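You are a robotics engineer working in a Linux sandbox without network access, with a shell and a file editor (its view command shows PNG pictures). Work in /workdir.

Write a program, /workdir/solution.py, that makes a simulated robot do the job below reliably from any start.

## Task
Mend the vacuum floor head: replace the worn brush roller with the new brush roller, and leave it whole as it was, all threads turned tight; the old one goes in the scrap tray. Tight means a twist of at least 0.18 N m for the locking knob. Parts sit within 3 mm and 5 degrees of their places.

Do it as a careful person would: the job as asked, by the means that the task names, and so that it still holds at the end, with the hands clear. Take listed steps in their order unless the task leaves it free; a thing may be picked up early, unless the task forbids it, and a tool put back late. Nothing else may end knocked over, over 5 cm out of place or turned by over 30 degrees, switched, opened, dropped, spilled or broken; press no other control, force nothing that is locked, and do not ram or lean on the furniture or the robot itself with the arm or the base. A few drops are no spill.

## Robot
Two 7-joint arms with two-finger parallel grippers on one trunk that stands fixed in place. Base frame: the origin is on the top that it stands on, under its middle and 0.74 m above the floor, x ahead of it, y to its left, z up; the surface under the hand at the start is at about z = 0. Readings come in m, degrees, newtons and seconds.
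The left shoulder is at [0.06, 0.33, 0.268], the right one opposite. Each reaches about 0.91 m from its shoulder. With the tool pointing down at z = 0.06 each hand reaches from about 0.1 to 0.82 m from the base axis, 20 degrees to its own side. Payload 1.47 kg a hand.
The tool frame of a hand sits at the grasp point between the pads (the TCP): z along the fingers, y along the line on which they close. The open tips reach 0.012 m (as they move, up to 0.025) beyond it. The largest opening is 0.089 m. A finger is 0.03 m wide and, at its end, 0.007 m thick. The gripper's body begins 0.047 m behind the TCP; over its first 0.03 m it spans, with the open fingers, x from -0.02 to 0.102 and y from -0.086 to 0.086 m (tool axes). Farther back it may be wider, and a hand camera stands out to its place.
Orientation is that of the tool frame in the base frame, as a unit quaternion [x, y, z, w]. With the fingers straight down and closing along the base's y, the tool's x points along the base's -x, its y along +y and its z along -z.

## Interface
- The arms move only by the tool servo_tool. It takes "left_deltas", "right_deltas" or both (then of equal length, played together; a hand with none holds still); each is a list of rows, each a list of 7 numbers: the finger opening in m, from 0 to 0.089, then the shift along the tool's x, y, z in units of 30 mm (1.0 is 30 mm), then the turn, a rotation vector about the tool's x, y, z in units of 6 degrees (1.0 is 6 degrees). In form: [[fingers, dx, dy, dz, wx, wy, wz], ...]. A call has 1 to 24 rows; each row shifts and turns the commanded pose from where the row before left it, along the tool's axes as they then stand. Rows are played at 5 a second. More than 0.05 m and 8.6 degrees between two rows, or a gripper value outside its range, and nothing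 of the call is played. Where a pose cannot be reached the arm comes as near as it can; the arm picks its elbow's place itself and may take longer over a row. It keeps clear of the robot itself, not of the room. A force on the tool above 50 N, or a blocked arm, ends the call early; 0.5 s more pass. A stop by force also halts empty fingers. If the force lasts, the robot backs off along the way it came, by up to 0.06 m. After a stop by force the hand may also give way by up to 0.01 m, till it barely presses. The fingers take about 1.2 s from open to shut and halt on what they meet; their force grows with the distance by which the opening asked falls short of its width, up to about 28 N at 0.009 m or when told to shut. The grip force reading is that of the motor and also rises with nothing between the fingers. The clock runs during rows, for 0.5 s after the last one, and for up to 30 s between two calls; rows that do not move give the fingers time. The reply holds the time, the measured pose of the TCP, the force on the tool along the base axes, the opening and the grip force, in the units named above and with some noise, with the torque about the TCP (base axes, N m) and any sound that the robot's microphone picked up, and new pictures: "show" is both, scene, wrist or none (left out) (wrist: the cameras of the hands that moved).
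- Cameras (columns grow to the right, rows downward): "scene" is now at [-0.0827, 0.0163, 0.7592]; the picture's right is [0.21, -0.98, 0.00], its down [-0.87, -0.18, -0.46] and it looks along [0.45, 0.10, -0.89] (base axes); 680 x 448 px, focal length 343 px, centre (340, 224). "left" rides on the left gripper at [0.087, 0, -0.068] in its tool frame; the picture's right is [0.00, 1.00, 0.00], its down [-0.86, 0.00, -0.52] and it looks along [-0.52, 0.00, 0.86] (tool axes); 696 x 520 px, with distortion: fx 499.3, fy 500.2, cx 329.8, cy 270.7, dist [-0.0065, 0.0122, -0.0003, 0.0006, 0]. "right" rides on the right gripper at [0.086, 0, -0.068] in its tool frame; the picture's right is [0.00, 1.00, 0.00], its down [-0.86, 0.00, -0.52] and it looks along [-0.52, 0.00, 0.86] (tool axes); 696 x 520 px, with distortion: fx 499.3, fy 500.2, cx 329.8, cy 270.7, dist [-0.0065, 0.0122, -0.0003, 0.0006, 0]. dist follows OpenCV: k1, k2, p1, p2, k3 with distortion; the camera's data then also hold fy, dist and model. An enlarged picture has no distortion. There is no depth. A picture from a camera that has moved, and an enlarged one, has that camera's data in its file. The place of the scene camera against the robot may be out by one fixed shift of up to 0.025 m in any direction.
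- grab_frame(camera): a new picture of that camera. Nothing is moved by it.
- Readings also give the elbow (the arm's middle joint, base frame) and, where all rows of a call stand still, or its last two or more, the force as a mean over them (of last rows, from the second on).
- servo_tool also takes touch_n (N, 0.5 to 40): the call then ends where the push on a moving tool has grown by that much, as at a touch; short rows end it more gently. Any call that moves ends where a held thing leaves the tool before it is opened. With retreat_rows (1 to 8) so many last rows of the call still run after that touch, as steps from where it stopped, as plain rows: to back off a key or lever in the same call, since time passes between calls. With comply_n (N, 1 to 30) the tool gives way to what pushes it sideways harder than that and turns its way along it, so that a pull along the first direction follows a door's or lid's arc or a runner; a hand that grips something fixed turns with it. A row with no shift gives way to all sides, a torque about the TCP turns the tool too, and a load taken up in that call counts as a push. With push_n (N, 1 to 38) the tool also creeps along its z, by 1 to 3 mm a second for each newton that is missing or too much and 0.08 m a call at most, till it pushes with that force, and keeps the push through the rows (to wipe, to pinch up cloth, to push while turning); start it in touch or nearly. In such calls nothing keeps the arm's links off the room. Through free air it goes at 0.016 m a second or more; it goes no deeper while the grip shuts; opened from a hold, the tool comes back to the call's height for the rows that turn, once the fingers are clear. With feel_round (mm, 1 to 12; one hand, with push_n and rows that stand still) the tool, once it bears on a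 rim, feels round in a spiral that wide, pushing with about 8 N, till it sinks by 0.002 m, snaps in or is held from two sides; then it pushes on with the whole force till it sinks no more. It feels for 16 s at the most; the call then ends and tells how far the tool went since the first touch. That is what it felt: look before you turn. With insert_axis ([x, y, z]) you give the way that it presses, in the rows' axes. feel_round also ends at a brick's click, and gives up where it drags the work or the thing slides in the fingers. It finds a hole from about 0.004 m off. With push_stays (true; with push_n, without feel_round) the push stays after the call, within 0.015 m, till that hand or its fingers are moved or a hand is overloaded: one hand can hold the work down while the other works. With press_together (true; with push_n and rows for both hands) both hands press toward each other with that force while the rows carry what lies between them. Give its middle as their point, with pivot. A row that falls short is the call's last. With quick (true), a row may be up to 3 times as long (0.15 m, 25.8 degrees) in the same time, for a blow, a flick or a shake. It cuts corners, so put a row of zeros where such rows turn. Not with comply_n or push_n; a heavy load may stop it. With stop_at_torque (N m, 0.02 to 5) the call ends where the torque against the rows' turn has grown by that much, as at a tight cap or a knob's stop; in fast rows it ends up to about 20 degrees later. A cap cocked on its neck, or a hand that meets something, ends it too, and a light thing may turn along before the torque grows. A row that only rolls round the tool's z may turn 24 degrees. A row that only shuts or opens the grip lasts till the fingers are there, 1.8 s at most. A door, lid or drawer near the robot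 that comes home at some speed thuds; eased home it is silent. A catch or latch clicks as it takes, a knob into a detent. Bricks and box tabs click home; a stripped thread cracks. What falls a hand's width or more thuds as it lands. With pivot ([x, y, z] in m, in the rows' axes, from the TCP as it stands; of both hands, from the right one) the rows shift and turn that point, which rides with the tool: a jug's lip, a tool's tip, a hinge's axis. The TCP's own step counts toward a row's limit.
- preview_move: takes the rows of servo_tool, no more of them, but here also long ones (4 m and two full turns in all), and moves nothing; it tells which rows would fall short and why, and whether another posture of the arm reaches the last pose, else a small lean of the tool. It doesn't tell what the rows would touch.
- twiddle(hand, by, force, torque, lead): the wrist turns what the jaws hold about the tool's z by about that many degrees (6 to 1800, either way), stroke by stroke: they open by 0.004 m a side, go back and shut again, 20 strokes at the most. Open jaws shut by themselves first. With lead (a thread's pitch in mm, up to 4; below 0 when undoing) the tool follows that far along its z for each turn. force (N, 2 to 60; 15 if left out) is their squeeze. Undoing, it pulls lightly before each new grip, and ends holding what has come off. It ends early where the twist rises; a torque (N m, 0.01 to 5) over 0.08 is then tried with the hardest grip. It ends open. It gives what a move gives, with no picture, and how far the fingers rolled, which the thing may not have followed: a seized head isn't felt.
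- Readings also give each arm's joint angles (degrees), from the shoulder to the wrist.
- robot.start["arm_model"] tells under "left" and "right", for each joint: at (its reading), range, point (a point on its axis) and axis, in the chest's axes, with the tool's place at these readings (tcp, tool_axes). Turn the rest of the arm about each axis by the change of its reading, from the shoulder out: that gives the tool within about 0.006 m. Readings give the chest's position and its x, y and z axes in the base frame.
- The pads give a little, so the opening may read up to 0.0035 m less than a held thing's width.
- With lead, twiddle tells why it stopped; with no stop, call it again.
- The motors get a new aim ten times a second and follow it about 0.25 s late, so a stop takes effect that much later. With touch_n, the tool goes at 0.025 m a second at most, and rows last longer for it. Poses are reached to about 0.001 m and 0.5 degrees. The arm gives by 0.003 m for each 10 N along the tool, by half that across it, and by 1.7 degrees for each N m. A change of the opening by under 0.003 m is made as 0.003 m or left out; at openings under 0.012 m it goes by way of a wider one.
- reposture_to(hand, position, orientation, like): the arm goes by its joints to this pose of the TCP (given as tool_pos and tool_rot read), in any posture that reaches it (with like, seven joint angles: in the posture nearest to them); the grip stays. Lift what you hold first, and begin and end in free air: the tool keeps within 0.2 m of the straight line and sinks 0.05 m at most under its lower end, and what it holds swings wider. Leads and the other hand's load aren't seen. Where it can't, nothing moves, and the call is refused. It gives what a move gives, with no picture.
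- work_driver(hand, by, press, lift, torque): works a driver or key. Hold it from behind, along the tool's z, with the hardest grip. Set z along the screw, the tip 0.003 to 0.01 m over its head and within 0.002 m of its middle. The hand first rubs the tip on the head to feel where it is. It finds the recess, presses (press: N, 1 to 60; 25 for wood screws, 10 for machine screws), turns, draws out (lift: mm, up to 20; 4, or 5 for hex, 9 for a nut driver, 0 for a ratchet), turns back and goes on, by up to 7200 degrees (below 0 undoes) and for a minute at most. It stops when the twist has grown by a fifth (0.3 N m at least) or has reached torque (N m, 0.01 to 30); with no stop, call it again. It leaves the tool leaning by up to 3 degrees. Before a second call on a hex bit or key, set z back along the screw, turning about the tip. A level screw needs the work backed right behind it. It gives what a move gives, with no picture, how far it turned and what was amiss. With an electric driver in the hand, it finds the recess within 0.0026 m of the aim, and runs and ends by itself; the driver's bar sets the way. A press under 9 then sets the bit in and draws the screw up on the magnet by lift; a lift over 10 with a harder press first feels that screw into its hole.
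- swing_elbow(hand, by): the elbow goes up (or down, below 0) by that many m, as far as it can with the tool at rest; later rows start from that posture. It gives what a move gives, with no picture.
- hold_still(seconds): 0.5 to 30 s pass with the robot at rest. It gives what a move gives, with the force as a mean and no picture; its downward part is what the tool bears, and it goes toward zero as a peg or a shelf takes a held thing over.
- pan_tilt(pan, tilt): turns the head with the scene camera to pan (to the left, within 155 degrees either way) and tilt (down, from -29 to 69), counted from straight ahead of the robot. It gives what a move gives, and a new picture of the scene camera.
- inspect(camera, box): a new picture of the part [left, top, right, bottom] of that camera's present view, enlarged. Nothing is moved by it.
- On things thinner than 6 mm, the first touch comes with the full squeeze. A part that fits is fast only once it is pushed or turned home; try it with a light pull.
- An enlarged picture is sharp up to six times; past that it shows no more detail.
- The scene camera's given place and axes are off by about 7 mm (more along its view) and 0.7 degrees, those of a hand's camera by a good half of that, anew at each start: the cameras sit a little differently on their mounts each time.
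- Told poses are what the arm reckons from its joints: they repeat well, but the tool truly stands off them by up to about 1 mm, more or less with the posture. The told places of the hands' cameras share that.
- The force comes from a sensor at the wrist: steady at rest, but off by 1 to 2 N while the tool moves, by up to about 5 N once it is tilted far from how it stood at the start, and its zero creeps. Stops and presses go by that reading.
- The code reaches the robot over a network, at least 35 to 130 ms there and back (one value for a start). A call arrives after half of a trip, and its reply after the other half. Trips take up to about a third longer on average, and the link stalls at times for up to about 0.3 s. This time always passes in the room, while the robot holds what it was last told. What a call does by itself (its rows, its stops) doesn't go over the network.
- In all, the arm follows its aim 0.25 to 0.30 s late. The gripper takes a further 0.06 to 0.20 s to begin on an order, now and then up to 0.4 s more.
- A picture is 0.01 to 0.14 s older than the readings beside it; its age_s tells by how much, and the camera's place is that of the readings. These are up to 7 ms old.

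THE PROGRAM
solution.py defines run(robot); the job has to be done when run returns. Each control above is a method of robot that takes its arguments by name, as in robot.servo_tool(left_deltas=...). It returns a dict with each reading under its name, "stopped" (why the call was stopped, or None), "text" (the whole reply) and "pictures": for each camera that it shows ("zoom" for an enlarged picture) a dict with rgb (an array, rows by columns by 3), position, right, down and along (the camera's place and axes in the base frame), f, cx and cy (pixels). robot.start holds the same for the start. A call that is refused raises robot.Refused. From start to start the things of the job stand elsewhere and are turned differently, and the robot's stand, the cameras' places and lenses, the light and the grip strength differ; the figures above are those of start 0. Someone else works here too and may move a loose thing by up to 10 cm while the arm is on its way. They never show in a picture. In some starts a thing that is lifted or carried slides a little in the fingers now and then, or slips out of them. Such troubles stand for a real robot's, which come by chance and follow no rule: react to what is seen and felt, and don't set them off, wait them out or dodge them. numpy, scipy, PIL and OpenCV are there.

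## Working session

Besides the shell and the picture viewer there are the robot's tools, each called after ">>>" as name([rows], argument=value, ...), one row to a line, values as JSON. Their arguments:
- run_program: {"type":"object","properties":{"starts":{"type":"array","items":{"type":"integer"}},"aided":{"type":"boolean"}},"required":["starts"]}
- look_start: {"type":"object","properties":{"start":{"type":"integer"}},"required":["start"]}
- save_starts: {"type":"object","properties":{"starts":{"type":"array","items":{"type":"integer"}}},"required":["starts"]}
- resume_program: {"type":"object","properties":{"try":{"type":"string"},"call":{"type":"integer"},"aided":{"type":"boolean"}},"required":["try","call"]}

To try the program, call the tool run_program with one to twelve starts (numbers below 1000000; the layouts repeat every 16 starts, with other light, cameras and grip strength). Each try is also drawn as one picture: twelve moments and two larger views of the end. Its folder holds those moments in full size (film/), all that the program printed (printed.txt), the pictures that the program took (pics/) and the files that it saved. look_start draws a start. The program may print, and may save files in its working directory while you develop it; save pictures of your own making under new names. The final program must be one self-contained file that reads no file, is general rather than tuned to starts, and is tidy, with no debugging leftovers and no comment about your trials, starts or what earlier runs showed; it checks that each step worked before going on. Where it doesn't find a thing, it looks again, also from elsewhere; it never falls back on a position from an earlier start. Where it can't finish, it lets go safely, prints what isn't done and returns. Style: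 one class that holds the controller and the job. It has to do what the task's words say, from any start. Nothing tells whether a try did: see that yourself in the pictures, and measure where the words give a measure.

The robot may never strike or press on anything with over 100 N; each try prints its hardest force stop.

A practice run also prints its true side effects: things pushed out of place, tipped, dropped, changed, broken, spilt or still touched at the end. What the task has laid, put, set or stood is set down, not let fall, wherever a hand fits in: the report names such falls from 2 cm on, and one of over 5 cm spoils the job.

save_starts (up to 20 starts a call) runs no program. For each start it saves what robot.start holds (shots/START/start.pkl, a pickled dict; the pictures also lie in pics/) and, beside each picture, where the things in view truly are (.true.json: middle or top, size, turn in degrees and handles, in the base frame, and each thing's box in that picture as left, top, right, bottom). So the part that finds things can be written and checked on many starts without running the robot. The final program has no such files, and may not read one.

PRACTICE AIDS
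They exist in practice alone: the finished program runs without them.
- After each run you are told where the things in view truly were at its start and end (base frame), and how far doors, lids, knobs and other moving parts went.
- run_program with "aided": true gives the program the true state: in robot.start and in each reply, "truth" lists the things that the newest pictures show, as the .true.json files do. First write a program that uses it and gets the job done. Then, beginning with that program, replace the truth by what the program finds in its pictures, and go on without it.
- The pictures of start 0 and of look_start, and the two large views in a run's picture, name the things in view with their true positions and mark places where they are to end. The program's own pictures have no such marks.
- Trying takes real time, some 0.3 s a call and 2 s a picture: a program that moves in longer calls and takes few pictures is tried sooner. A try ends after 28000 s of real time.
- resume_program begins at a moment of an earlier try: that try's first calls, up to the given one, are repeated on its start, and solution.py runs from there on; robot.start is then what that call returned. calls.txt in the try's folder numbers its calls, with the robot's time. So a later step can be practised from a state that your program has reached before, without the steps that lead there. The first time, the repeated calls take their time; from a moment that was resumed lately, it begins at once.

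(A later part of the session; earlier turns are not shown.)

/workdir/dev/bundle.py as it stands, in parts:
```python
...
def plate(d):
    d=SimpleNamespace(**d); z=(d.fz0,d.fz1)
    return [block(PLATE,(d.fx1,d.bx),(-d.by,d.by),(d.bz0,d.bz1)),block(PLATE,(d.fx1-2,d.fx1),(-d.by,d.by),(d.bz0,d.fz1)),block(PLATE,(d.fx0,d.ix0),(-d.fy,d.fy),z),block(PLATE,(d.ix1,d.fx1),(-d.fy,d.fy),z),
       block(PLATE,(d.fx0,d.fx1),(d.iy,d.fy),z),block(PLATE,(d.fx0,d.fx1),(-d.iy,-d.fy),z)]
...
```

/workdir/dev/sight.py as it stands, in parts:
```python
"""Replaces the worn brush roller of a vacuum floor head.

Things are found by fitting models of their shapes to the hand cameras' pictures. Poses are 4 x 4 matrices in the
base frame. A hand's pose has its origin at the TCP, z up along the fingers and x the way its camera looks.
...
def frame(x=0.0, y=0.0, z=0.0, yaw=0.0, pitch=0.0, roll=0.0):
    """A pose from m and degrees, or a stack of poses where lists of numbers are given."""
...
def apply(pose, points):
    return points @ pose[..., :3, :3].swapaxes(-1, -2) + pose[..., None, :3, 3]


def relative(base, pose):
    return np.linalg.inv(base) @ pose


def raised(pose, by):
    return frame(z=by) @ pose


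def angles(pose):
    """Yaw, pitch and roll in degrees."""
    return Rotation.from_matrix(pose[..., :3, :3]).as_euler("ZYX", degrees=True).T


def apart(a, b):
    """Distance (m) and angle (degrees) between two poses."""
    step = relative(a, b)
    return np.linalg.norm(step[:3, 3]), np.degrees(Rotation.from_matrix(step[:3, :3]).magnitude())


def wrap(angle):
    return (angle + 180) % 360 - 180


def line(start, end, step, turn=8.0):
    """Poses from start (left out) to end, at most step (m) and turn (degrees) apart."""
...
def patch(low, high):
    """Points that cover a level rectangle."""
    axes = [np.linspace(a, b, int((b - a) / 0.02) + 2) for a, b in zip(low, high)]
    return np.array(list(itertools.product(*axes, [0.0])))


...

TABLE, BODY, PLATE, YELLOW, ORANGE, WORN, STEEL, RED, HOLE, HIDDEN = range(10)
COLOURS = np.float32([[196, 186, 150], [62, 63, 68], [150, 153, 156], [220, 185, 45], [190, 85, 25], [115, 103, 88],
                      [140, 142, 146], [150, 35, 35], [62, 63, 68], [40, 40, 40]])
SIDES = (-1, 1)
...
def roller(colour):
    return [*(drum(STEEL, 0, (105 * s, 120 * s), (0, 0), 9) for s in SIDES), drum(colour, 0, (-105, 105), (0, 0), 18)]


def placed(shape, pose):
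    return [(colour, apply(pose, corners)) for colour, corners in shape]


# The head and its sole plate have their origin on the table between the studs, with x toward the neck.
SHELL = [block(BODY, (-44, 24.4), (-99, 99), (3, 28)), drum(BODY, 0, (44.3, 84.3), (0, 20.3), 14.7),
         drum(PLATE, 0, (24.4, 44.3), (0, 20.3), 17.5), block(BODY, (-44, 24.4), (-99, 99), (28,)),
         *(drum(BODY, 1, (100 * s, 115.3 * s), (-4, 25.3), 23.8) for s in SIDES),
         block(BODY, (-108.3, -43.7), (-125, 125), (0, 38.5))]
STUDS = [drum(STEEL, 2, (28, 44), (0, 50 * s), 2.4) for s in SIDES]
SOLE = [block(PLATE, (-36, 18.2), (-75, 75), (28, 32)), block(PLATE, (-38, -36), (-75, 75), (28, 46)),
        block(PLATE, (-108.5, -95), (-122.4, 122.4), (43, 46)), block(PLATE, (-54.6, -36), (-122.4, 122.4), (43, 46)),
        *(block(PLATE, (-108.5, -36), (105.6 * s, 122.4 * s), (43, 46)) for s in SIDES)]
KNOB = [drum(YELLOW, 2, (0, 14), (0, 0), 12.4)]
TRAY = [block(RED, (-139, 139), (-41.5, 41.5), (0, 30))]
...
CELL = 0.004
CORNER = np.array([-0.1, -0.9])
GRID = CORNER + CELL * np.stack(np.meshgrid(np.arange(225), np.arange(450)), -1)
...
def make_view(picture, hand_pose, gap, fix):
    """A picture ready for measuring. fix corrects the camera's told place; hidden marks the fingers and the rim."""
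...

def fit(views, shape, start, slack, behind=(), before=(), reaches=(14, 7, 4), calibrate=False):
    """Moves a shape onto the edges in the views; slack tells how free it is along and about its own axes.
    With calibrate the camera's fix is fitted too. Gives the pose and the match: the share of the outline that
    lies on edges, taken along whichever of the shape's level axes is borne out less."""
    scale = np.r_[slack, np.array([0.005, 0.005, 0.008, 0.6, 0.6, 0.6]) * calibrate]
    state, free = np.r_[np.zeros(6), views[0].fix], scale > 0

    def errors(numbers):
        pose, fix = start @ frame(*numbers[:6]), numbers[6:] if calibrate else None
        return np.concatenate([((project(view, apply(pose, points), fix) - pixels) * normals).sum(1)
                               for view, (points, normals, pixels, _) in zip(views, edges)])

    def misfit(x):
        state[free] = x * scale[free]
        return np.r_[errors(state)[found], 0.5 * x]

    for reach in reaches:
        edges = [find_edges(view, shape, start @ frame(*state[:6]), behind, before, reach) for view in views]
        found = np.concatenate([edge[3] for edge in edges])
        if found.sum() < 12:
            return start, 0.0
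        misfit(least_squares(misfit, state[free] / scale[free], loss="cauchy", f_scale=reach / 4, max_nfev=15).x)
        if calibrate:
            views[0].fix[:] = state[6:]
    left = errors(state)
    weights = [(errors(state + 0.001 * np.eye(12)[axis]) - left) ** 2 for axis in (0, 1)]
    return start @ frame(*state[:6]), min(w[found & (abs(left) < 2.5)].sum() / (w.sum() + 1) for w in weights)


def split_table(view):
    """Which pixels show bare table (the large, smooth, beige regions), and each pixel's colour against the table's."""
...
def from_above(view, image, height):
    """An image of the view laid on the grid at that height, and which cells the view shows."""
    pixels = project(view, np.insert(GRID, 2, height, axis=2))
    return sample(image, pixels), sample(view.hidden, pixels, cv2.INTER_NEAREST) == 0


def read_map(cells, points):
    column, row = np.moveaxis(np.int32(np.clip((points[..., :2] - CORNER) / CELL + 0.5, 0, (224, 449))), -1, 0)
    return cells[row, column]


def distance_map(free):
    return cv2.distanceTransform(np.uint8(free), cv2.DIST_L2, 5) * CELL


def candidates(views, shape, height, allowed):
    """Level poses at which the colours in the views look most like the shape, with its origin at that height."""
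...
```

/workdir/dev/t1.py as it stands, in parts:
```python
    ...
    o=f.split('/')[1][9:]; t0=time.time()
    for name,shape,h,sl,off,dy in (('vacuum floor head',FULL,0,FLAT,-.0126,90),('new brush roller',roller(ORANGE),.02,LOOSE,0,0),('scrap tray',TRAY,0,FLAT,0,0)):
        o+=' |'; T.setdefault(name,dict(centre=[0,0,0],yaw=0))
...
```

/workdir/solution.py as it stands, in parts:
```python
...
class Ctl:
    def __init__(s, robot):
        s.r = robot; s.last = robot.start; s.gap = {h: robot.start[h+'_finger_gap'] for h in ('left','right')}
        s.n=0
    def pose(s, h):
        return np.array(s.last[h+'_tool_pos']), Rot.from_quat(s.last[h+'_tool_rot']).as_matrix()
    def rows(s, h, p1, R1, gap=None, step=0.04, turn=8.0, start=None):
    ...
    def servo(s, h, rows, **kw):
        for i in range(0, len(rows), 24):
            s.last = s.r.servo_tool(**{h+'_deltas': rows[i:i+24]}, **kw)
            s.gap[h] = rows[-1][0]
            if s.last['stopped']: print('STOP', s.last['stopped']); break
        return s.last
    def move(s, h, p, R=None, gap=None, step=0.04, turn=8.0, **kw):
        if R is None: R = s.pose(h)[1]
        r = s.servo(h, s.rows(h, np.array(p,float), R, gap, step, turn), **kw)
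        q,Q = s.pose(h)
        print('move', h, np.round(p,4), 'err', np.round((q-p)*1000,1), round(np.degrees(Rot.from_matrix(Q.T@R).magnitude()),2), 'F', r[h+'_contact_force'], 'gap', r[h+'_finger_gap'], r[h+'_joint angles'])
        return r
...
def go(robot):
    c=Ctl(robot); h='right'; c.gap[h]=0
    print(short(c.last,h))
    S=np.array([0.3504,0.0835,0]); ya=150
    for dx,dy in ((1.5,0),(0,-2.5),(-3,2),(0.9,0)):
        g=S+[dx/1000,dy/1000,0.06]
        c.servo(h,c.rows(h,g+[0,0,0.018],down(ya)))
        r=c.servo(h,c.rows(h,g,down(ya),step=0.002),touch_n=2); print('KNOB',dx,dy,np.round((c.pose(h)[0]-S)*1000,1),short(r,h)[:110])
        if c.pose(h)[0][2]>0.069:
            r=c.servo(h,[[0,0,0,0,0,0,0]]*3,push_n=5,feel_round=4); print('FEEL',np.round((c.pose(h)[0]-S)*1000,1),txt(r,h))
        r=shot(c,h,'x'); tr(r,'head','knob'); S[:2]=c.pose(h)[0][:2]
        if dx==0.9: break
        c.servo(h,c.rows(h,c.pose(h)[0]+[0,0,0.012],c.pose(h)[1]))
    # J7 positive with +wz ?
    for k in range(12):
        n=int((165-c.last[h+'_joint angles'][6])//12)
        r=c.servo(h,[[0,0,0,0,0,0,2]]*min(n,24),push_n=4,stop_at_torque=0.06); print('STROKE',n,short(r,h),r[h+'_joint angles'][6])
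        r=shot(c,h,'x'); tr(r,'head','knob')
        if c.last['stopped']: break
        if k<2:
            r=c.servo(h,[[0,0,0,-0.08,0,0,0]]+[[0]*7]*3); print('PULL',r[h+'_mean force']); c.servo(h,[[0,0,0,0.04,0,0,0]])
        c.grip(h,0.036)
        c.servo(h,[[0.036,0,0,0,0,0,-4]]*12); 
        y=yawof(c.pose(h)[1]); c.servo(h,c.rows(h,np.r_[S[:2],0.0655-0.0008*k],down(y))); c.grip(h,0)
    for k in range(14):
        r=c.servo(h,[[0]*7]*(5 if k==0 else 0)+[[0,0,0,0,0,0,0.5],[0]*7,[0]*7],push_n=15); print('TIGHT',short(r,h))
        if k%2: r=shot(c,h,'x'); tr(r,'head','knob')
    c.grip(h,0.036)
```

```bash
cd /workdir && python3 - <<'EOF'
s=open('dev/sight.py').read()
a=s.index("COLOURS = "); b=s.index("SIDES = ")
s=s[:a]+'''COLOURS = np.float32([[196, 186, 150], [56, 55, 53], [156, 158, 155], [205, 175, 60], [155, 75, 27], [97, 90, 76],
                      [130, 130, 124], [155, 57, 52], [40, 40, 40]])
'''+s[b:]
s=s.replace("RED, HOLE, HIDDEN = range(10)","RED, HIDDEN = range(9)")
open('dev/sight.py','w').write(s)
EOF
cat > dev/job.py <<'EOF'


# --------------------------------------------------------------------------------------------------- the robot

FLIP = np.diag([-1.0, 1.0, -1.0, 1.0])      # between a hand's pose and the robot's tool frame
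SIDE = {"left": 1, "right": -1}
SHOULDER = {hand: np.array([0.06, 0.33 * side]) for hand, side in SIDE.items()}
WRIST = 0.247                               # from the TCP up to the wrist
HAND = patch((-0.11, -0.07), (0.03, 0.07))  # the gripper's body and its camera, from above
OPEN = 0.089
CARRY, HOVER = 0.10, 0.17                   # heights of the TCP on its way, with and without a load
STROKE = 144                                # the wrist turns a knob from this far on one side to the other
LEAD = 0.001 / 360                          # the studs' thread, m a degree
UNTHREADED = 0.0063                         # a knob's height over its seat when it only rests on the thread
TIGHT = 0.27                                # N m
FLAT, LOOSE = (0.02, 0.02, 0, 10, 0, 0), (0.02, 0.02, 0.01, 10, 10, 10)
FOUND = 0.33                                # the least match of a fit that is believed


class FloorHeadRepair:
    """One hand works at a time. A step that goes wrong raises RuntimeError; it is then tried again from wherever
    the things have got to."""

    def __init__(self, robot):
        self.robot, self.reading = robot, robot.start
        self.hand, self.aim, self.opening, self.held = None, None, OPEN, None
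        self.fix = {hand: np.zeros(6) for hand in SIDE}
        self.calibrated, self.blocked = set(), []
        self.bare = self.headroom = None

        self.head = self.thing("floor head", SHELL)
        self.tray = self.thing("scrap tray", TRAY)
        self.plate = self.thing("sole plate", SOLE, seat=frame(), lying=-0.028, width=0.012, opening=0.032,
                                grips=frame(x=-0.012, z=0.060, yaw=[0, 180]))
        self.knobs = [self.thing(f"{name} locking knob", KNOB, seat=frame(y=0.05 * s, z=0.032), width=0.025,
                                 opening=0.038, grips=frame(z=[0.0305]), turns=range(0, 360, 15), thread=0)
                      for name, s in zip(("first", "second"), SIDES)]
        self.worn, self.new = (
            self.thing(f"{name} brush roller", roller(colour), seat=frame(x=-0.0755, z=0.026, yaw=90), lying=0.018,
                       width=0.036, opening=0.05, grips=frame(x=[-0.045, -0.07], z=0.0165), turns=(0, 180),
                       rolls=(0, -9, 9, -16, 16), slack=LOOSE)
            for name, colour in (("worn", WORN), ("new", ORANGE)))
        self.new.mounted = False
        self.things = [self.head, self.tray, self.worn, self.new, self.plate, *self.knobs]

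    @staticmethod
    def thing(name, shape, **traits):
        """seat: its place on the head. lying: its origin's height on the table. grips: hand poses in its own frame.
        turns, rolls: angles at which it is the same. in_hand: its pose in the hand. lost: its pose is a guess."""
        corners = np.vstack([corners for _, corners in shape])
        usual = dict(name=name, shape=shape, cover=patch(corners.min(0)[:2], corners.max(0)[:2]), seat=None, lying=0.0,
                     turns=(0,), rolls=(0,), slack=FLAT, pose=None, in_hand=None, lost=False, mounted="seat" in traits)
        return SimpleNamespace(**{**usual, **traits})

    # ------------------------------------------------------------------------------------------------- the job

    def run(self):
        steps = [("find the head, the new roller and the tray", self.find_all, None),
                 *((f"take off the {knob.name}", self.take_off, knob) for knob in self.knobs),
                 ("take off the sole plate", self.take_off, self.plate),
                 ("put the worn roller in the scrap tray", self.scrap, self.worn),
                 ("lay the new roller in its seats", self.put_on, self.new),
                 ("put the sole plate back", self.put_on, self.plate)]
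        for knob in self.knobs:
            steps += [(f"set the {knob.name} on its stud", self.put_on, knob),
                      (f"turn the {knob.name} tight", self.tighten, knob)]
        while steps and self.attempt(*steps[0]):
            steps.pop(0)
        self.attempt("move the hands clear", self.use, None)
        print("Not done: " + "; ".join(name for name, *_ in steps) if steps else "The floor head is mended.")

    def attempt(self, name, step, thing, tries=7):
        for _ in range(tries):
            try:
                step(thing)
                return True
            except (RuntimeError, self.robot.Refused) as trouble:
                print(f"While trying to {name}: {trouble}")
                self.let_go()
        return False

    def find_all(self, _):
        views = self.survey()
        for thing in (self.head, self.new, self.tray):
            if not self.search(views, thing):
                raise RuntimeError(f"the {thing.name} is not to be seen")
        self.map_table(views)

    def take_off(self, part):
        self.use(self.best_hand(self.head, part))
        self.pick(part)
        if part.mounted and part.shape is KNOB:
            self.unscrew(part)
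        self.lift(part)
        self.park(part)

    def scrap(self, part):
        self.fetch(part, self.tray)
        goal = self.hover(part, self.tray, frame(z=0.022))
        if self.lower(goal, 0.03) > 0.008:
            raise RuntimeError("the roller is caught on the tray's rim")
        self.release(0.046)
        self.confirm(part, self.tray, frame(z=0.022), (0.02, 0.02, 0.006))

    def put_on(self, part):
        self.fetch(part, self.head)
        seat = raised(part.seat, UNTHREADED) if part.shape is KNOB else part.seat
        goal = self.hover(part, self.head, seat)
        if part is self.new:
            if self.lower(goal, 0.03) > 0.010:
                raise RuntimeError("the roller doesn't go into its seats")
            self.release(0.043)
            self.confirm(part, self.head, seat, (0.004, 0.004, 0.003))
        else:
            if self.lower(goal, 0.022) > 0.003:
                self.feel_for_hole(goal)
            self.release(part.opening)
            self.confirm(part, self.head, seat, (0.002, 0.002, 0.0025))
        part.mounted = True

    # ------------------------------------------------------------------------------------------------- threads

    def unscrew(self, knob):
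        """Turns the gripped knob until a light pull finds it free. Pressing on it keeps the head from turning along."""
        stud = self.aim[:3, 3].copy()
        for press in (20, 25, 30):
            self.turn(-28, 4, push=press)
            if abs(self.torque()) < 0.12 or self.twist() < -STROKE / 2:
                break
        turned = 0
        while turned < 10 * 360:
            angle = self.twist() + STROKE
            self.turn(-angle, 24)
            turned += angle
            if not self.pull_meets_hold():
                return
            knob.thread = turned
            self.regrip(knob, stud + (0, 0, min(turned * LEAD, UNTHREADED)), STROKE)
        raise RuntimeError("it doesn't come off its stud")

    def pull_meets_hold(self):
        start = self.aim
        for rise in (0.002, 0.005):
            self.follow([raised(start, rise)] * 4)
            if self.read("mean force")[2] < self.unloaded - 1.3:
                self.follow([start])
                return True
        return False

    def tighten(self, knob):
        """Runs the knob down as far as its thread is known to reach, goes on slowly to its seat and twists it tight."""
        self.use(self.best_hand(self.head))
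        self.pick(knob, -STROKE)
        stud = (self.head.pose @ knob.seat @ knob.grips[0])[:3, 3]
        height, turned = self.aim[2, 3] - stud[2], 0
        while True:
            angle = STROKE - self.twist()
            if turned + angle < knob.thread * height / UNTHREADED - 200:
                seated = self.turn(angle, 24, stop=0.1)
            else:
                seated = self.turn(angle, 9, push=10, stop=0.08)
            turned += angle
            if seated:
                break
            if turned > 10 * 360:
                raise RuntimeError("it doesn't come down on the plate")
            self.regrip(knob, stud + (0, 0, max(height - turned * LEAD, 0)), -STROKE)
        knob.thread = 0
        if self.twist() > STROKE - 50:
            self.regrip(knob, stud, 0)
        torques = [0.0]
        while sorted(torques)[-2:][0] < TIGHT:
            if len(torques) > 14:
                raise RuntimeError(f"it took only {max(torques):.2f} N m")
            self.turn(4, 4, push=15 + len(torques))
            torques.append(self.torque())
        self.held = knob
        self.release(knob.opening)
        self.confirm(knob, self.head, knob.seat, (0.002, 0.002, 0.002))

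    def turn(self, angle, step, push=None, stop=None):
        """Turns the hand along the thread (clockwise from above if positive). Tells whether the torque stopped it."""
        options = {key: value for key, value in dict(push_n=push, stop_at_torque=stop).items() if value}
        turns = np.linspace(0, angle, int(np.ceil(abs(angle) / step)) + 1)[1:]
        poses = list(self.aim @ frame(z=0 if push else -turns * LEAD, yaw=-turns))
        if push and not stop:
            poses = [self.aim] * 5 + poses + poses[-1:]
        return self.follow(poses, **options)

    def regrip(self, knob, place, twist):
        """Lets go of the knob, turns the wrist back to that twist and grips again with the TCP at that place."""
        self.set_opening(0.036)
        yaw = angles(self.pose())[0]
        self.move(frame(*place + (0, 0, 0.003), yaw))
        back = twist - self.twist()
        self.follow(list(self.aim @ frame(yaw=-np.linspace(0, back, int(abs(back) / 23.9) + 2)[1:])))
        self.move(frame(*place, yaw - back))
        self.grip(knob)

    def twist(self):
        """The last joint's angle, counted clockwise from above."""
        return -SIDE[self.hand] * self.read("joint angles")[6]

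    def torque(self):
        return self.read("moment")[2] - self.untwisted

    # ------------------------------------------------------------------------------------ picking and placing

    def fetch(self, part, base):
        """Takes the part up in a hand that can bring it to base, by way of the table if neither hand reaches both."""
        hand = self.best_hand(part, base)
        if self.stretch(hand, part) > 0.3:
            self.use(self.best_hand(part))
            self.pick(part)
            self.lift(part)
            self.park(part, near=(part.pose[:2, 3] + base.pose[:2, 3]) / 2)
            hand = self.best_hand(part, base)
        self.use(hand)
        if base.lost:
            self.seek(base)
        self.pick(part)
        self.lift(part)

    def pick(self, part, twist=STROKE):
        """Closes the fingers on the part, looking again at each stage of the way in case it has been moved.
        A knob on its stud is gripped with the wrist at that twist."""
        base = self.head if part.mounted else part
        if base.lost:
            self.seek(base)
        symmetry, grip = self.choose_grip(part, twist)
        for above in (0.15, 0.05):
            goal = self.place_of(part) @ symmetry @ grip
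            if above > 0.1:
                self.set_opening(OPEN, wait=False)
                self.travel(raised(goal, above), tidy=True)
            else:
                self.set_opening(0.043 if part is self.worn and part.mounted else part.opening, wait=False)
                self.move(raised(goal, above))
            self.track(base, [self.look()])
            if twist < 0 and above < 0.1:
                grip = raised(grip, np.clip(self.offset(part, self.head, part.seat, [self.view])[2], 0, UNTHREADED))
        goal = self.place_of(part) @ symmetry @ grip
        short = self.lower(goal, 0.03, beyond=0)
        if short > 0.006:
            self.blocked.append(goal[:2, 3])
            raise RuntimeError(f"the fingers meet something beside the {part.name}")
        if short > 0.001:
            self.move(raised(self.aim, 0.001))
        self.track(base, [self.look()])
        part.in_hand = relative(self.pose(), self.place_of(part) @ symmetry)
        if apart(part.in_hand, np.linalg.inv(grip))[0] > 0.003 + short:
            raise RuntimeError(f"the {part.name} has been moved")
        self.grip(part)
        _, pitch, roll = angles(part.in_hand)
        part.in_hand = frame(part.in_hand[0, 3], 0, part.in_hand[2, 3], -angles(grip)[0], pitch, roll)

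    def choose_grip(self, part, twist):
        """The way of taking the part that suits the arm best and keeps the hand and fingers off other things."""
        place = self.place_of(part)
        if part.mounted and part.shape is KNOB:
            return frame(yaw=self.heading(place[:2, 3]) - 180 - twist - angles(place)[0]), part.grips[0]
        ways = [(frame(yaw=turn, roll=roll), grip, abs(roll) / 8 + 20 * abs(grip[0, 3]))
                for turn in part.turns for roll in part.rolls[:1 if part.mounted else None] for grip in part.grips]
        poses = np.array([place @ symmetry @ grip for symmetry, grip, _ in ways])
        costs = self.cost(poses) + [extra for *_, extra in ways]
        costs += (read_map(self.bare, apply(poses, patch((-0.015, -0.05), (0.015, 0.05))[[0, 6, -7, -1]])) == 0).mean(1)
        costs += sum(30 * (np.linalg.norm(poses[:, :2, 3] - spot, axis=1) < 0.015) for spot in self.blocked)
        if part is self.plate:
            costs += self.cost(self.head.pose @ np.array([grip for _, grip, _ in ways]))
        return ways[np.argmin(costs)][:2]

    def grip(self, part):
        self.unloaded, self.untwisted = self.read("contact_force")[2], self.read("moment")[2]
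        self.set_opening(0)
        if abs(self.read("finger_gap") - part.width) > 0.004:
            (self.head if part.mounted else part).lost = True
            raise RuntimeError(f"the fingers didn't close on the {part.name}")

    def lift(self, part):
        part.pose, part.mounted, self.held = self.place_of(part), False, part
        self.follow(line(self.aim, raised(self.aim, 0.025), 0.005))
        if self.read("contact_force")[2] < self.unloaded - 3.5:
            raise RuntimeError(f"the {part.name} is caught")
        self.move(raised(self.aim, max(CARRY - self.aim[2, 3], 0)))

    def hover(self, part, base, seat):
        """Carries the held part over its seat on base and looks at both. Gives the hand's pose that puts it there."""
        ways = frame(yaw=list(part.turns)) @ np.linalg.inv(part.in_hand)
        way = frame(yaw=part.turns[np.argmin(self.cost(base.pose @ seat @ ways))])
        goal = base.pose @ seat @ way @ np.linalg.inv(part.in_hand)
        self.travel(raised(goal, CARRY + 0.02 - goal[2, 3]))
        view = self.look()
        self.track_held(view)
        self.track(base, [view])
        return base.pose @ seat @ way @ np.linalg.inv(part.in_hand)

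    def park(self, part, near=None):
        """Sets the held part down on a free spot of the table."""
        goal = self.free_spot(part, self.pose()[:2, 3] if near is None else near)
        self.travel(raised(goal, CARRY - goal[2, 3]))
        place = goal @ part.in_hand
        self.track_held(self.look())
        goal = place @ np.linalg.inv(part.in_hand)
        if self.lower(goal, 0.04, beyond=0.008) > 0.005:
            self.blocked.append(goal[:2, 3])
            raise RuntimeError("the spot isn't free")
        self.release(part.opening)
        part.pose, part.slack = place, FLAT

    def free_spot(self, part, near):
        """The hand's pose at the nearest spot with room for the held part that the arm reaches well."""
        free = self.bare.copy()
        for thing in self.things:
            if thing is not part and not thing.mounted:
                cv2.fillConvexPoly(free, self.cells_of(thing), 0)
        for spot in self.blocked:
            free[np.linalg.norm(GRID - spot, axis=2) < 0.03] = 0
        room = distance_map(free)
        cells = GRID[::5, ::5][room[::5, ::5] > 0.02]
        poses = np.vstack([frame(*cells.T, part.lying, yaw) for yaw in range(0, 360, 15)])
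        hands = poses @ np.linalg.inv(part.in_hand)
        margin = read_map(room, apply(poses, part.cover)).min(1) - (0.02 if part.shape is KNOB else 0)
        costs = self.cost(hands) + 10 * np.linalg.norm(hands[:, :2, 3] - near, axis=1) + (margin < 0.008) * 1000
        costs += 150 * np.maximum(0.025 - margin, 0) + abs(wrap(angles(hands)[0] - angles(self.aim)[0])) / 180
        if not len(costs) or costs.min() > 500:
            raise RuntimeError(f"there is no room to put the {part.name} down")
        return hands[costs.argmin()]

    def lower(self, goal, guard, beyond=0.003):
        """Goes down to goal, feeling for a touch from the guard height on. Gives how far above goal it ended."""
        self.move(raised(goal, guard))
        if self.follow(line(self.aim, raised(goal, -beyond), 0.003), touch_n=3):
            self.aim = raised(goal, self.pose()[2, 3] - goal[2, 3])
        return self.pose()[2, 3] - goal[2, 3]

    def feel_for_hole(self, goal):
        self.follow([self.aim] * 3, push_n=6, feel_round=4)
        self.aim = self.pose()
        if self.aim[2, 3] > goal[2, 3] + 0.003:
            raise RuntimeError(f"the {self.held.name} doesn't find its stud")

    def release(self, opening):
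        self.held.pose, self.held = self.pose() @ self.held.in_hand, None
        self.set_opening(opening)
        self.aim = self.pose()
        self.move(raised(self.aim, 0.04), 0.015)

    def let_go(self):
        """After trouble: sets down what is held, on a free spot or else where it is, and raises the hand."""
        for way_out in (self.set_aside, self.set_aside, self.set_down_here, self.rise):
            try:
                if self.hand and (self.held or way_out == self.rise):
                    way_out()
            except (RuntimeError, self.robot.Refused) as trouble:
                print(f"While letting go: {trouble}")

    def set_aside(self):
        self.park(self.held)

    def set_down_here(self):
        self.held.lost = True
        self.lower(raised(self.aim, -self.aim[2, 3] + 0.026), self.aim[2, 3] - 0.026, beyond=0)
        self.release(self.held.opening)

    def rise(self):
        self.held = None
        self.set_opening(min(self.read("finger_gap") + 0.01, OPEN))
        self.aim = self.pose()
        self.move(raised(self.aim, max(HOVER - self.aim[2, 3], 0)), 0.02)

    # ------------------------------------------------------------------------------------------------- looking

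    def look(self):
        self.follow([self.aim] * 2, show="wrist")
        self.view = make_view(self.reading["pictures"][self.hand], self.pose(), self.read("finger_gap"), self.fix[self.hand])
        return self.view

    def look_at(self, point, twist, distance):
        """A view of the point from that distance with the wrist at about that twist."""
        pitches = np.array([0, 10, 20, -8])
        poses = (frame(*point, self.heading(point[:2]) - 180 - twist, pitches)
                 @ frame(x=0.087 - 0.44 * distance, z=0.9 * distance - 0.068))
        self.set_opening(OPEN, wait=False)
        self.travel(poses[np.argmin(self.strain(poses) + abs(pitches - 5) / 20)], tidy=True)
        return self.look()

    def survey(self):
        """Views of the whole table, from somewhat different places each time."""
        self.use(None)
        views, shift = [], np.random.default_rng(int(self.reading["time_s"])).uniform(-0.03, 0.03)
        for self.hand, side in SIDE.items():
            for y in (0.08, 0.27, 0.47):
                self.reposture(frame(0.39 + shift, side * y, 0.45, 180, 20))
                views.append(self.look())
        self.hand = None
        return views

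    def map_table(self, views):
        """bare: the cells of free table. headroom: each cell's distance from anything taller than the head."""
        self.bare, low = np.zeros((2, *GRID.shape[:2]), np.uint8)
        for view in views:
            table, contrast = split_table(view)
            flat = cv2.morphologyEx(table | (contrast[..., 1] > 0.25), cv2.MORPH_OPEN, np.ones((9, 9)))
            for cells, image, height in ((self.bare, table, 0.0), (low, flat, 0.07)):
                laid, shown = from_above(view, image, height)
                cells |= laid & shown
        for thing in (self.head, self.tray, self.new):
            cv2.fillConvexPoly(low, self.cells_of(thing), 1)
        low = cv2.morphologyEx(cv2.morphologyEx(low, cv2.MORPH_CLOSE, np.ones((9, 9))), cv2.MORPH_OPEN, np.ones((9, 9)))
        for foot in (*SHOULDER.values(), (0, 0)):
            low[np.linalg.norm(GRID - foot, axis=2) < 0.065] = 0
        self.headroom = distance_map(low)

    def cells_of(self, thing):
        corners = apply(thing.pose, np.vstack([corners for _, corners in thing.shape]))
        return cv2.convexHull(np.int32((corners[:, :2] - CORNER) / CELL + 0.5))

    def place_of(self, thing):
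        """Where the thing is; of the poses at which a round one looks the same, the most upright."""
        pose = self.head.pose @ thing.seat if thing.mounted else thing.pose
        yaw, pitch, _ = angles(pose)
        if thing.shape is KNOB:
            return frame(*pose[:3, 3], yaw)
        return frame(*pose[:3, 3], yaw, pitch) if len(thing.rolls) > 1 else pose

    def shape_of(self, thing):
        if thing is not self.head:
            return thing.shape
        return SHELL + (SOLE if self.plate.mounted else STUDS) + [
            solid for knob in self.knobs if knob.mounted for solid in placed(KNOB, knob.seat)]

    def fit_thing(self, views, thing, start, slack, **options):
        """Fits the thing in its surroundings: in front of the head and the tray, behind what the hand holds."""
        bases = [base for base in (self.head, self.tray) if base.pose is not None and thing not in (self.head, self.tray)]
        behind = [solid for base in bases for solid in placed(self.shape_of(base), base.pose)]
        before = placed(self.held.shape, self.pose() @ self.held.in_hand) if self.held and self.held is not thing else []
        slack = np.multiply(slack, (1, 1, 1, 0, 0, 0) if thing.shape is KNOB else (1, 1, 1, 1, 1, len(thing.rolls) == 1))
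        return fit(views, self.shape_of(thing), start, slack, behind, before, **options)

    def track(self, thing, views, **options):
        """Brings the thing's pose up to date. It must be about where it was."""
        pose, match = self.fit_thing(views, thing, thing.pose, thing.slack, **options)
        if match < 0.6:
            pose, match = max((pose, match), self.fit_thing(views, thing, thing.pose, thing.slack, reaches=(40, 20, 8, 4)),
                              key=lambda result: result[1])
        thing.lost = match < FOUND
        if thing.lost:
            raise RuntimeError(f"the {thing.name} isn't where it was")
        thing.pose = pose

    def track_held(self, view):
        """Notes it if the held part has slid in the fingers."""
        part = self.held
        pose, match = self.fit_thing([view], part, self.pose() @ part.in_hand, (0.01, 0.001, 0.01, 0.5, 5, 0.5),
                                     reaches=(30, 14, 7, 4))
        in_hand = relative(self.pose(), pose)
        distance, angle = apart(part.in_hand, in_hand)
        if match > FOUND and (distance > 0.002 or angle > 1.5):
            part.in_hand = in_hand

    def offset(self, part, base, seat, views):
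        """How far the part is seen to be from its seat on base, along the seat's axes."""
        pose, match = self.fit_thing(views, part, raised(base.pose @ seat, 0.002 * (part.shape is KNOB)),
                                     LOOSE, reaches=(24, 12, 6, 4))
        if match < FOUND:
            raise RuntimeError(f"the {part.name} isn't to be seen in its place")
        return relative(base.pose @ seat, pose)[:3, 3]

    def confirm(self, part, base, seat, tolerance):
        """Checks from above that the part that was just let go lies in its seat."""
        part.lost, part.slack = True, LOOSE
        self.set_opening(OPEN, wait=False)
        self.move(raised(self.aim, HOVER - self.aim[2, 3]))
        views = [self.look()]
        self.track(base, views)
        if (abs(self.offset(part, base, seat, views)) > tolerance).any():
            raise RuntimeError(f"the {part.name} doesn't sit in its place")
        part.pose, part.lost = base.pose @ seat, False

    def seek(self, thing):
        """Looks for a thing round where it was, then over the whole table."""
        hand, point = self.hand, np.r_[thing.pose[:2, 3], 0.02]
        if not self.search([self.look_at(point, twist, 0.36) for twist in (-40, 40)], thing):
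            found = self.search(self.survey(), thing)
            self.use(hand)
            if not found:
                raise RuntimeError(f"the {thing.name} is not to be seen")

    def search(self, views, thing):
        """Finds the thing anywhere in the views, lying on the table or on the head."""
        allowed = np.ones(GRID.shape[:2]) if self.headroom is None else np.float64(self.headroom > 0)
        for other in self.knobs:
            if thing.shape is KNOB and other is not thing:
                allowed[np.linalg.norm(GRID - self.place_of(other)[:2, 3], axis=2) < 0.02] = 0
        levels, slack = ((0,), FLAT) if thing.seat is None else ((0, 0.03), LOOSE)
        results = [self.fit_thing(views, thing, start, slack) for level in levels
                   for start in candidates(views, self.shape_of(thing), thing.lying + level, allowed)]
        pose, match = max(results, key=lambda result: result[1], default=(None, 0))
        if match >= FOUND:
            thing.pose, thing.slack, thing.lost = pose, slack, False
        return match >= FOUND

    def calibrate(self):
        """Finds where the hand's camera truly sits, from views of the head from four sides."""
        if self.head.lost:
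            self.seek(self.head)
        point = apply(self.head.pose, np.array([[-0.035, 0, 0.03]]))[0]
        views = [self.look_at(point, twist, distance) for twist, distance in ((-130, 0.28), (-45, 0.21), (45, 0.28), (130, 0.21))]
        self.fix[self.hand][:] = 0
        self.head.pose, match = self.fit_thing(views, self.head, self.head.pose, FLAT, reaches=(24, 14, 7, 4, 4), calibrate=True)
        if match < 0.55:
            self.head.lost, self.fix[self.hand][:] = True, 0
            raise RuntimeError("the views of the head don't agree")
        self.calibrated.add(self.hand)

    # -------------------------------------------------------------------------------------------------- moving

    def best_hand(self, *things):
        return min(SIDE, key=lambda hand: sum(self.stretch(hand, thing) for thing in things))

    def stretch(self, hand, thing):
        """How far the thing lies from the middle of the hand's range."""
        return abs(np.linalg.norm(self.place_of(thing)[:2, 3] - SHOULDER[hand]) - 0.44)

    def use(self, hand):
        """Makes this the working hand, after the other one has gone up and aside."""
        if self.hand and hand != self.hand:
            self.set_opening(OPEN, wait=False)
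            self.travel(frame(0.39, SIDE[self.hand] * 0.47, 0.4, 180, 20))
        if hand != self.hand:
            self.hand, self.opening = hand, OPEN
            self.aim = self.pose() if hand else None
        if hand and hand not in self.calibrated and self.stretch(hand, self.head) < 0.27:
            self.calibrate()

    def heading(self, place):
        away = place - SHOULDER[self.hand]
        return np.degrees(np.arctan2(away[..., 1], away[..., 0]))

    def bearing(self, poses):
        """The wrist's distance and heading from the shoulder, and its twist, with the arm in its plain posture."""
        wrist = poses[..., :2, 3] + WRIST * poses[..., :2, 2]
        heading = self.heading(wrist)
        return np.linalg.norm(wrist - SHOULDER[self.hand], axis=-1), heading, wrap(heading - angles(poses)[0] - 180)

    def strain(self, poses):
        radius, heading, twist = self.bearing(poses)
        excess = [(0.25 - radius) / 0.025, (radius - 0.6) / 0.04, (abs(twist) - 110) / 15, (abs(heading) - 100) / 10]
        return (np.maximum(excess, 0) ** 2).sum(0)

    def cost(self, poses):
        """How badly each pose suits the arm, and how much of the hand and its load comes near tall things."""
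        cover = np.vstack([HAND, apply(self.held.in_hand, self.held.cover)]) if self.held else HAND
        return self.strain(poses) + np.maximum(1 - read_map(self.headroom, apply(poses, cover)) / 0.025, 0).sum(1)

    def travel(self, goal, tidy=False):
        """Goes up, across and down to goal. With tidy the arm is then brought back to its plain posture."""
        height = CARRY if self.held else HOVER
        start, end = (raised(pose, max(height - pose[2, 3], 0)) for pose in (self.aim, goal))
        self.move(start)
        self.follow(self.route(start, end))
        plain = self.plain_posture(end)
        if tidy and np.abs(np.subtract(self.read("joint angles"), plain))[[2, 6]].max() > 20:
            self.reposture(end)
        self.move(goal)

    def route(self, start, end):
        """The best of some bent ways across, turning early or late, and always the way round that the wrist allows."""
        (_, heading_a, twist_a), (_, heading_b, twist_b) = self.bearing(start), self.bearing(end)
        a, b = (np.r_[pose[:3, 3], angles(pose)] for pose in (start, end))
        b[3] = a[3] + (heading_b - heading_a) - (twist_b - twist_a)
        t = np.linspace(0, 1, 25)[:, None]
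        ways = []
        for bend in itertools.product((0, -0.08, 0.08, -0.16, 0.16), repeat=2):
            places = a[:3] + t * (b[:3] - a[:3]) + 4 * t * (1 - t) * np.r_[bend, 0]
            for share in (t, np.clip(2 * t, 0, 1), np.clip(2 * t - 1, 0, 1), np.clip(3 * t - 1, 0, 1)):
                poses = frame(*places.T, *(a[3:] + share * (b[3:] - a[3:])).T)
                ways.append((self.cost(poses).mean() + 4 * np.linalg.norm(bend) + 0.1 * (share is not t), poses))
        poses = min(ways, key=lambda way: way[0])[1]
        fine = [pose for before, after in zip(poses, poses[1:]) for pose in line(before, after, 0.006, 1.5)]
        path = [start]
        for pose, following in zip(fine, fine[1:]):
            distance, angle = apart(path[-1], following)
            if distance > (0.025 if self.held else 0.04) or angle > 8.4:
                path.append(pose)
        return path[1:] + [end]

    def plain_posture(self, pose):
        _, heading, twist = self.bearing(pose)
        return [-SIDE[self.hand] * float(heading), 0, 0, 120, 0, 60, -SIDE[self.hand] * float(twist)]

    def reposture(self, pose):
        self.reading = self.robot.reposture_to(
            hand=self.hand, position=pose[:3, 3].tolist(), like=self.plain_posture(pose),
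            orientation=Rotation.from_matrix((pose @ FLIP)[:3, :3]).as_quat().tolist())
        self.aim, self.opening = pose, OPEN
        if self.reading["stopped"]:
            raise RuntimeError(self.reading["stopped"])

    def move(self, goal, step=0.025):
        """A straight move through free air, made good if the hand doesn't arrive."""
        for _ in range(3):
            if apart(self.aim, goal) > (1e-6, 0) or apart(self.aim, goal)[1] > 0.01:
                self.follow(line(self.aim, goal, step))
            if not self.is_at(goal):
                self.follow([goal] * 2)
            if self.is_at(goal):
                return
            self.aim = self.pose()
        raise RuntimeError("the hand doesn't get there")

    def is_at(self, goal):
        distance, angle = apart(self.pose(), goal)
        return distance < 0.002 and angle < 1

    def set_opening(self, opening, wait=True):
        self.opening = opening
        if wait:
            self.follow([self.aim])

    def follow(self, poses, **options):
        """Plays a row to each pose. Tells whether a touch or torque that was asked for ended it early."""
        for first in range(0, len(poses), 24):
            rows = []
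            for pose in poses[first:first + 24]:
                step = relative(self.aim @ FLIP, pose @ FLIP)
                turn = Rotation.from_matrix(step[:3, :3]).as_rotvec(degrees=True)
                rows.append(np.r_[self.opening, step[:3, 3] / 0.03, turn / 6].round(6).tolist())
                self.aim = pose
            self.reading = self.robot.servo_tool(**{f"{self.hand}_deltas": rows}, **options)
            stop = self.reading["stopped"]
            if stop or "push_n" in options:
                self.aim = self.pose()
            if self.held and (self.read("finger_gap") < self.held.width - 0.005 or "left the tool" in (stop or "")):
                part, self.held = self.held, None
                part.pose, part.lost = self.pose() @ part.in_hand, True
                raise RuntimeError(f"the {part.name} slipped out of the fingers")
            if stop and not options.keys() & {"touch_n", "stop_at_torque", "feel_round"}:
                raise RuntimeError(stop)
            if stop:
                return True
        return False

    def read(self, name):
        return self.reading[f"{self.hand}_{name}"]

    def pose(self):
        tool = frame(*self.read("tool_pos"))
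        tool[:3, :3] = Rotation.from_quat(self.read("tool_rot")).as_matrix()
        return tool @ FLIP


def run(robot):
    FloorHeadRepair(robot).run()
EOF
cat > dev/log.py <<'EOF'


# ======== dev logging ========
import sys, pickle, traceback, time as _time
_job_run = run
def _fmt(p):
    return '(%.1f %.1f %.1f|%.1f %.1f %.1f)' % (*(p[:3, 3] * 1000), *angles(p))
class _Proxy:
    def __init__(s, r):
        s.r = r; s.start = r.start; s.Refused = r.Refused; s.n = 0; s.job = None; s.truth = {}
    def __getattr__(s, name):
        def call(**k):
            rep = getattr(s.r, name)(**k); s.n += 1; h = s.job.hand
            rows = k.get(f'{h}_deltas', [])
            o = {a: b for a, b in k.items() if a in ('touch_n', 'push_n', 'stop_at_torque', 'feel_round', 'show')}
            p = frame(*rep[h + '_tool_pos']); p[:3, :3] = Rotation.from_quat(rep[h + '_tool_rot']).as_matrix(); p = p @ FLIP
            e = apart(p, s.job.aim) if name == 'servo_tool' else (0, 0)
            print(f"    #{s.n} t{rep['time_s']} {h[0]} {name[:5]} n{len(rows)} {o or ''} {_fmt(p)} e{e[0]*1000:.1f}/{e[1]:.1f} F{rep[h+'_contact_force']} Mz{rep[h+'_moment'][2]} g{rep[h+'_finger_gap']} J3,7 {rep[h+'_joint angles'][2]},{rep[h+'_joint angles'][6]} {(rep['stopped'] or '')[:90]}")
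            if 'short' in rep['text'] or 'reach' in rep['text'] or 'sound' in rep['text'] or 'heard' in rep['text']: print('      TEXT', [l for l in rep['text'].split('\n') if any(w in l for w in ('short', 'reach', 'sound', 'heard'))])
            if 'show' in k:
                s.truth = [t for t in rep.get('truth', []) if 'centre' in t]
                s.pics.append(dict(n=s.n, hand=h, pic={a: (cv2.imencode('.png', b)[1] if a == 'rgb' else b) for a, b in rep['pictures'][h].items()}, pose=p, gap=rep[h + '_finger_gap'], truth=s.truth, fix=s.job.fix[h].copy()))
            return rep
        return call
def run(robot):
    out = sys.stdout; sys.stdout = open('log.txt', 'w', buffering=1)
    px = _Proxy(robot); px.pics = []; fits = []; J = FloorHeadRepair(px); px.job = J
    def trace(name):
        f = getattr(J, name)
        def g(*a, **k):
            print('>', name, *[x.name for x in a if hasattr(x, 'name')], *[x for x in a if isinstance(x, str)]); r = f(*a, **k)
            if name in ('lower',): print('  short %.1f' % (r * 1000))
            if name in ('offset',): print('  offset', np.round(r * 1000, 1))
            if name == 'calibrate': print('  fix', np.round(J.fix[J.hand] * [1000, 1000, 1000, 1, 1, 1], 1))
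            if name in ('pick', 'track_held'): t = a[0] if name == 'pick' else J.held; print('  in_hand', _fmt(t.in_hand))
            if name == 'map_table': cv2.imwrite('map.png', np.uint8(np.dstack([J.bare * 200, np.minimum(J.headroom / 0.025, 1) * 120, J.bare * 0]))[::-1, ::-1].transpose(1, 0, 2))
            return r
        setattr(J, name, g)
    for n in ('attempt', 'pick', 'park', 'hover', 'lower', 'confirm', 'offset', 'seek', 'calibrate', 'let_go', 'track_held', 'map_table', 'unscrew', 'feel_for_hole', 'survey'): trace(n)
    ft = J.fit_thing
    def fit_thing(views, thing, start, slack, **k):
        p, m = ft(views, thing, start, slack, **k)
        c = {'floor head': (-.0126, 0, .024), 'sole plate': (-.046, 0, .037)}.get(thing.name, (0, 0, .007 if thing.shape is KNOB else .015 if thing.shape is TRAY else 0))
        c = apply(p, np.array([c]))[0]; T = [t for t in px.truth if t['name'].endswith(thing.name.replace('first ', '').replace('second ', ''))]
        e = min((c - t['centre'] for t in T), key=np.linalg.norm) * 1000 if T else None
        print(f"  fit {thing.name} v{len(views)} m{m:.2f} {_fmt(p)} moved {apart(start, p)[0]*1000:.1f}", '' if e is None else f'err {np.round(e, 1)}')
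        fits.append(dict(n=px.n, name=thing.name, nv=len(views), start=start, pose=p, match=m, shape=J.shape_of(thing)))
        return p, m
    J.fit_thing = fit_thing
    try:
        J.run()
    except Exception:
        traceback.print_exc(file=sys.stdout)
    finally:
        pickle.dump((px.pics, fits), open('log.pkl', 'wb')); sys.stdout.close(); sys.stdout = out
        L = [l for l in open('log.txt') if not l.startswith((' ', '>'))]
        print(''.join(L[-6:])[-700:])
EOF
cat > dev/build.sh <<'EOF'
if [ "$1" = final ]; then cat dev/sight.py dev/job.py > solution.py; else cat dev/sight.py dev/job.py dev/log.py $1 > solution.py; fi; python3 -c "import solution"
EOF
sh dev/build.sh
```

```text
(no output)
```

>>> run_program(starts=[0,14], aided=true)

```text
start 0: the program ran to its end; ended at 365 s after 203 calls; force stops 0; side effects: wj brush rest was pushed out of place; picture: runs/016_start0/film.png
truly, at the start (base frame, m): vacuum floor head middle [0.306, 0.059, 0.024], turned -137.0 degrees; new brush roller middle [0.344, 0.428, 0.018], turned -146.0 degrees; sole plate middle [0.284, 0.083, 0.037], turned -137.0 degrees; locking knob middle [0.352, 0.084, 0.039], turned -137.0 degrees; locking knob middle [0.278, 0.016, 0.039], turned -137.0 degrees; worn brush roller middle [0.264, 0.105, 0.026], turned -137.0 degrees; scrap tray top [0.4, -0.26, 0.004], turned -90.0 degrees; brush rest middle [0.412, 0.333, 0.013], turned -84.0 degrees; scrap tray middle [0.4, -0.26, 0.015], turned -90.0 degrees; motor filters box middle [0.43, 0.64, 0.07], turned -78.0 degrees; leaflet middle [0.655, 0.117, 0.133], turned -90.0 degrees; wheel wax tin lid middle [0.41, -0.42, 0.027], turned -90.0 degrees; wheel wax tin middle [0.41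, -0.42, 0.013], turned -90.0 degrees
truly, at the end (base frame, m): vacuum floor head middle [0.276, 0.289, 0.024], turned -124.0 degrees; new brush roller middle [0.299, 0.494, 0.018], turned -146.0 degrees; sole plate middle [0.248, 0.308, 0.037], turned -124.0 degrees; locking knob middle [0.314, 0.324, 0.039], turned -124.0 degrees; locking knob middle [0.259, 0.241, 0.04], turned 97.0 degrees; worn brush roller middle [0.224, 0.325, 0.026], turned -124.0 degrees; scrap tray top [0.4, -0.267, 0.004], turned -92.0 degrees; motor filters box middle [0.43, 0.64, 0.07], turned -78.0 degrees; wheel wax tin lid middle [0.41, -0.42, 0.027], turned -90.0 degrees; wheel wax tin middle [0.41, -0.42, 0.013], turned -90.0 degrees; brush rest middle [0.417, 0.416, 0.013], turned -126.0 degrees; scrap tray middle [0.4, -0.267, 0.015], turned -92.0 degrees
While letting go: the spot isn't free
While letting go: the spot isn't free
While trying to take off the first locking knob: the hand doesn't get there
While trying to take off the first locking knob: the views of the head don't agree
While trying to take off the first locking knob: the first locking knob has been moved
Not done: take off the first locking knob; take off the second locking knob; take off the sole plate; put the worn roller in the scrap tray; lay the new roller in its seats; put the sole plate back; set the first locking knob on its stud; turn the first locking knob tight; set the second locking knob on its stud; turn the second locking knob tight

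start 14: the program ran to its end; ended at 0 s after 1 calls; force stops 0; side effects: none; picture: runs/016_start14/film.png
truly, at the start (base frame, m): vacuum floor head middle [0.257, 0.061, 0.024], turned -115.0 degrees; new brush roller middle [0.137, 0.444, 0.018], turned -9.0 degrees; sole plate middle [0.227, 0.075, 0.037], turned -115.0 degrees; locking knob middle [0.289, 0.101, 0.039], turned -115.0 degrees; locking knob middle [0.248, 0.01, 0.039], turned -115.0 degrees; worn brush roller middle [0.2, 0.087, 0.026], turned -115.0 degrees; scrap tray top [0.3, -0.26, 0.004], turned -90.0 degrees; leaflet middle [0.519, 0.176, 0.133], turned -90.0 degrees; brush rest middle [0.29, 0.335, 0.013], turned -90.0 degrees; scrap tray middle [0.3, -0.26, 0.015], turned -90.0 degrees; motor filters box middle [0.33, 0.64, 0.07], turned -78.0 degrees
truly, at the end (base frame, m): vacuum floor head middle [0.257, 0.061, 0.024], turned -115.0 degrees; new brush roller middle [0.137, 0.444, 0.018], turned -9.0 degrees; sole plate middle [0.227, 0.075, 0.037], turned -115.0 degrees; locking knob middle [0.289, 0.101, 0.039], turned -115.0 degrees; locking knob middle [0.248, 0.01, 0.039], turned -115.0 degrees; worn brush roller middle [0.2, 0.087, 0.026], turned -115.0 degrees; scrap tray top [0.3, -0.26, 0.004], turned -90.0 degrees; leaflet middle [0.519, 0.176, 0.133], turned -90.0 degrees; brush rest middle [0.29, 0.335, 0.013], turned -90.0 degrees; scrap tray middle [0.3, -0.26, 0.015], turned -90.0 degrees; motor filters box middle [0.33, 0.64, 0.07], turned -78.0 degrees
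Refused: it found no way there; nothing moved

During handling of the above exception, another exception occurred:

Traceback (most recent call last):
ValueError: matmul: Input operand 0 does not have enough dimensions (has 0, gufunc core with signature (n?,k),(k,m?)->(n?,m?) requires 1)
```

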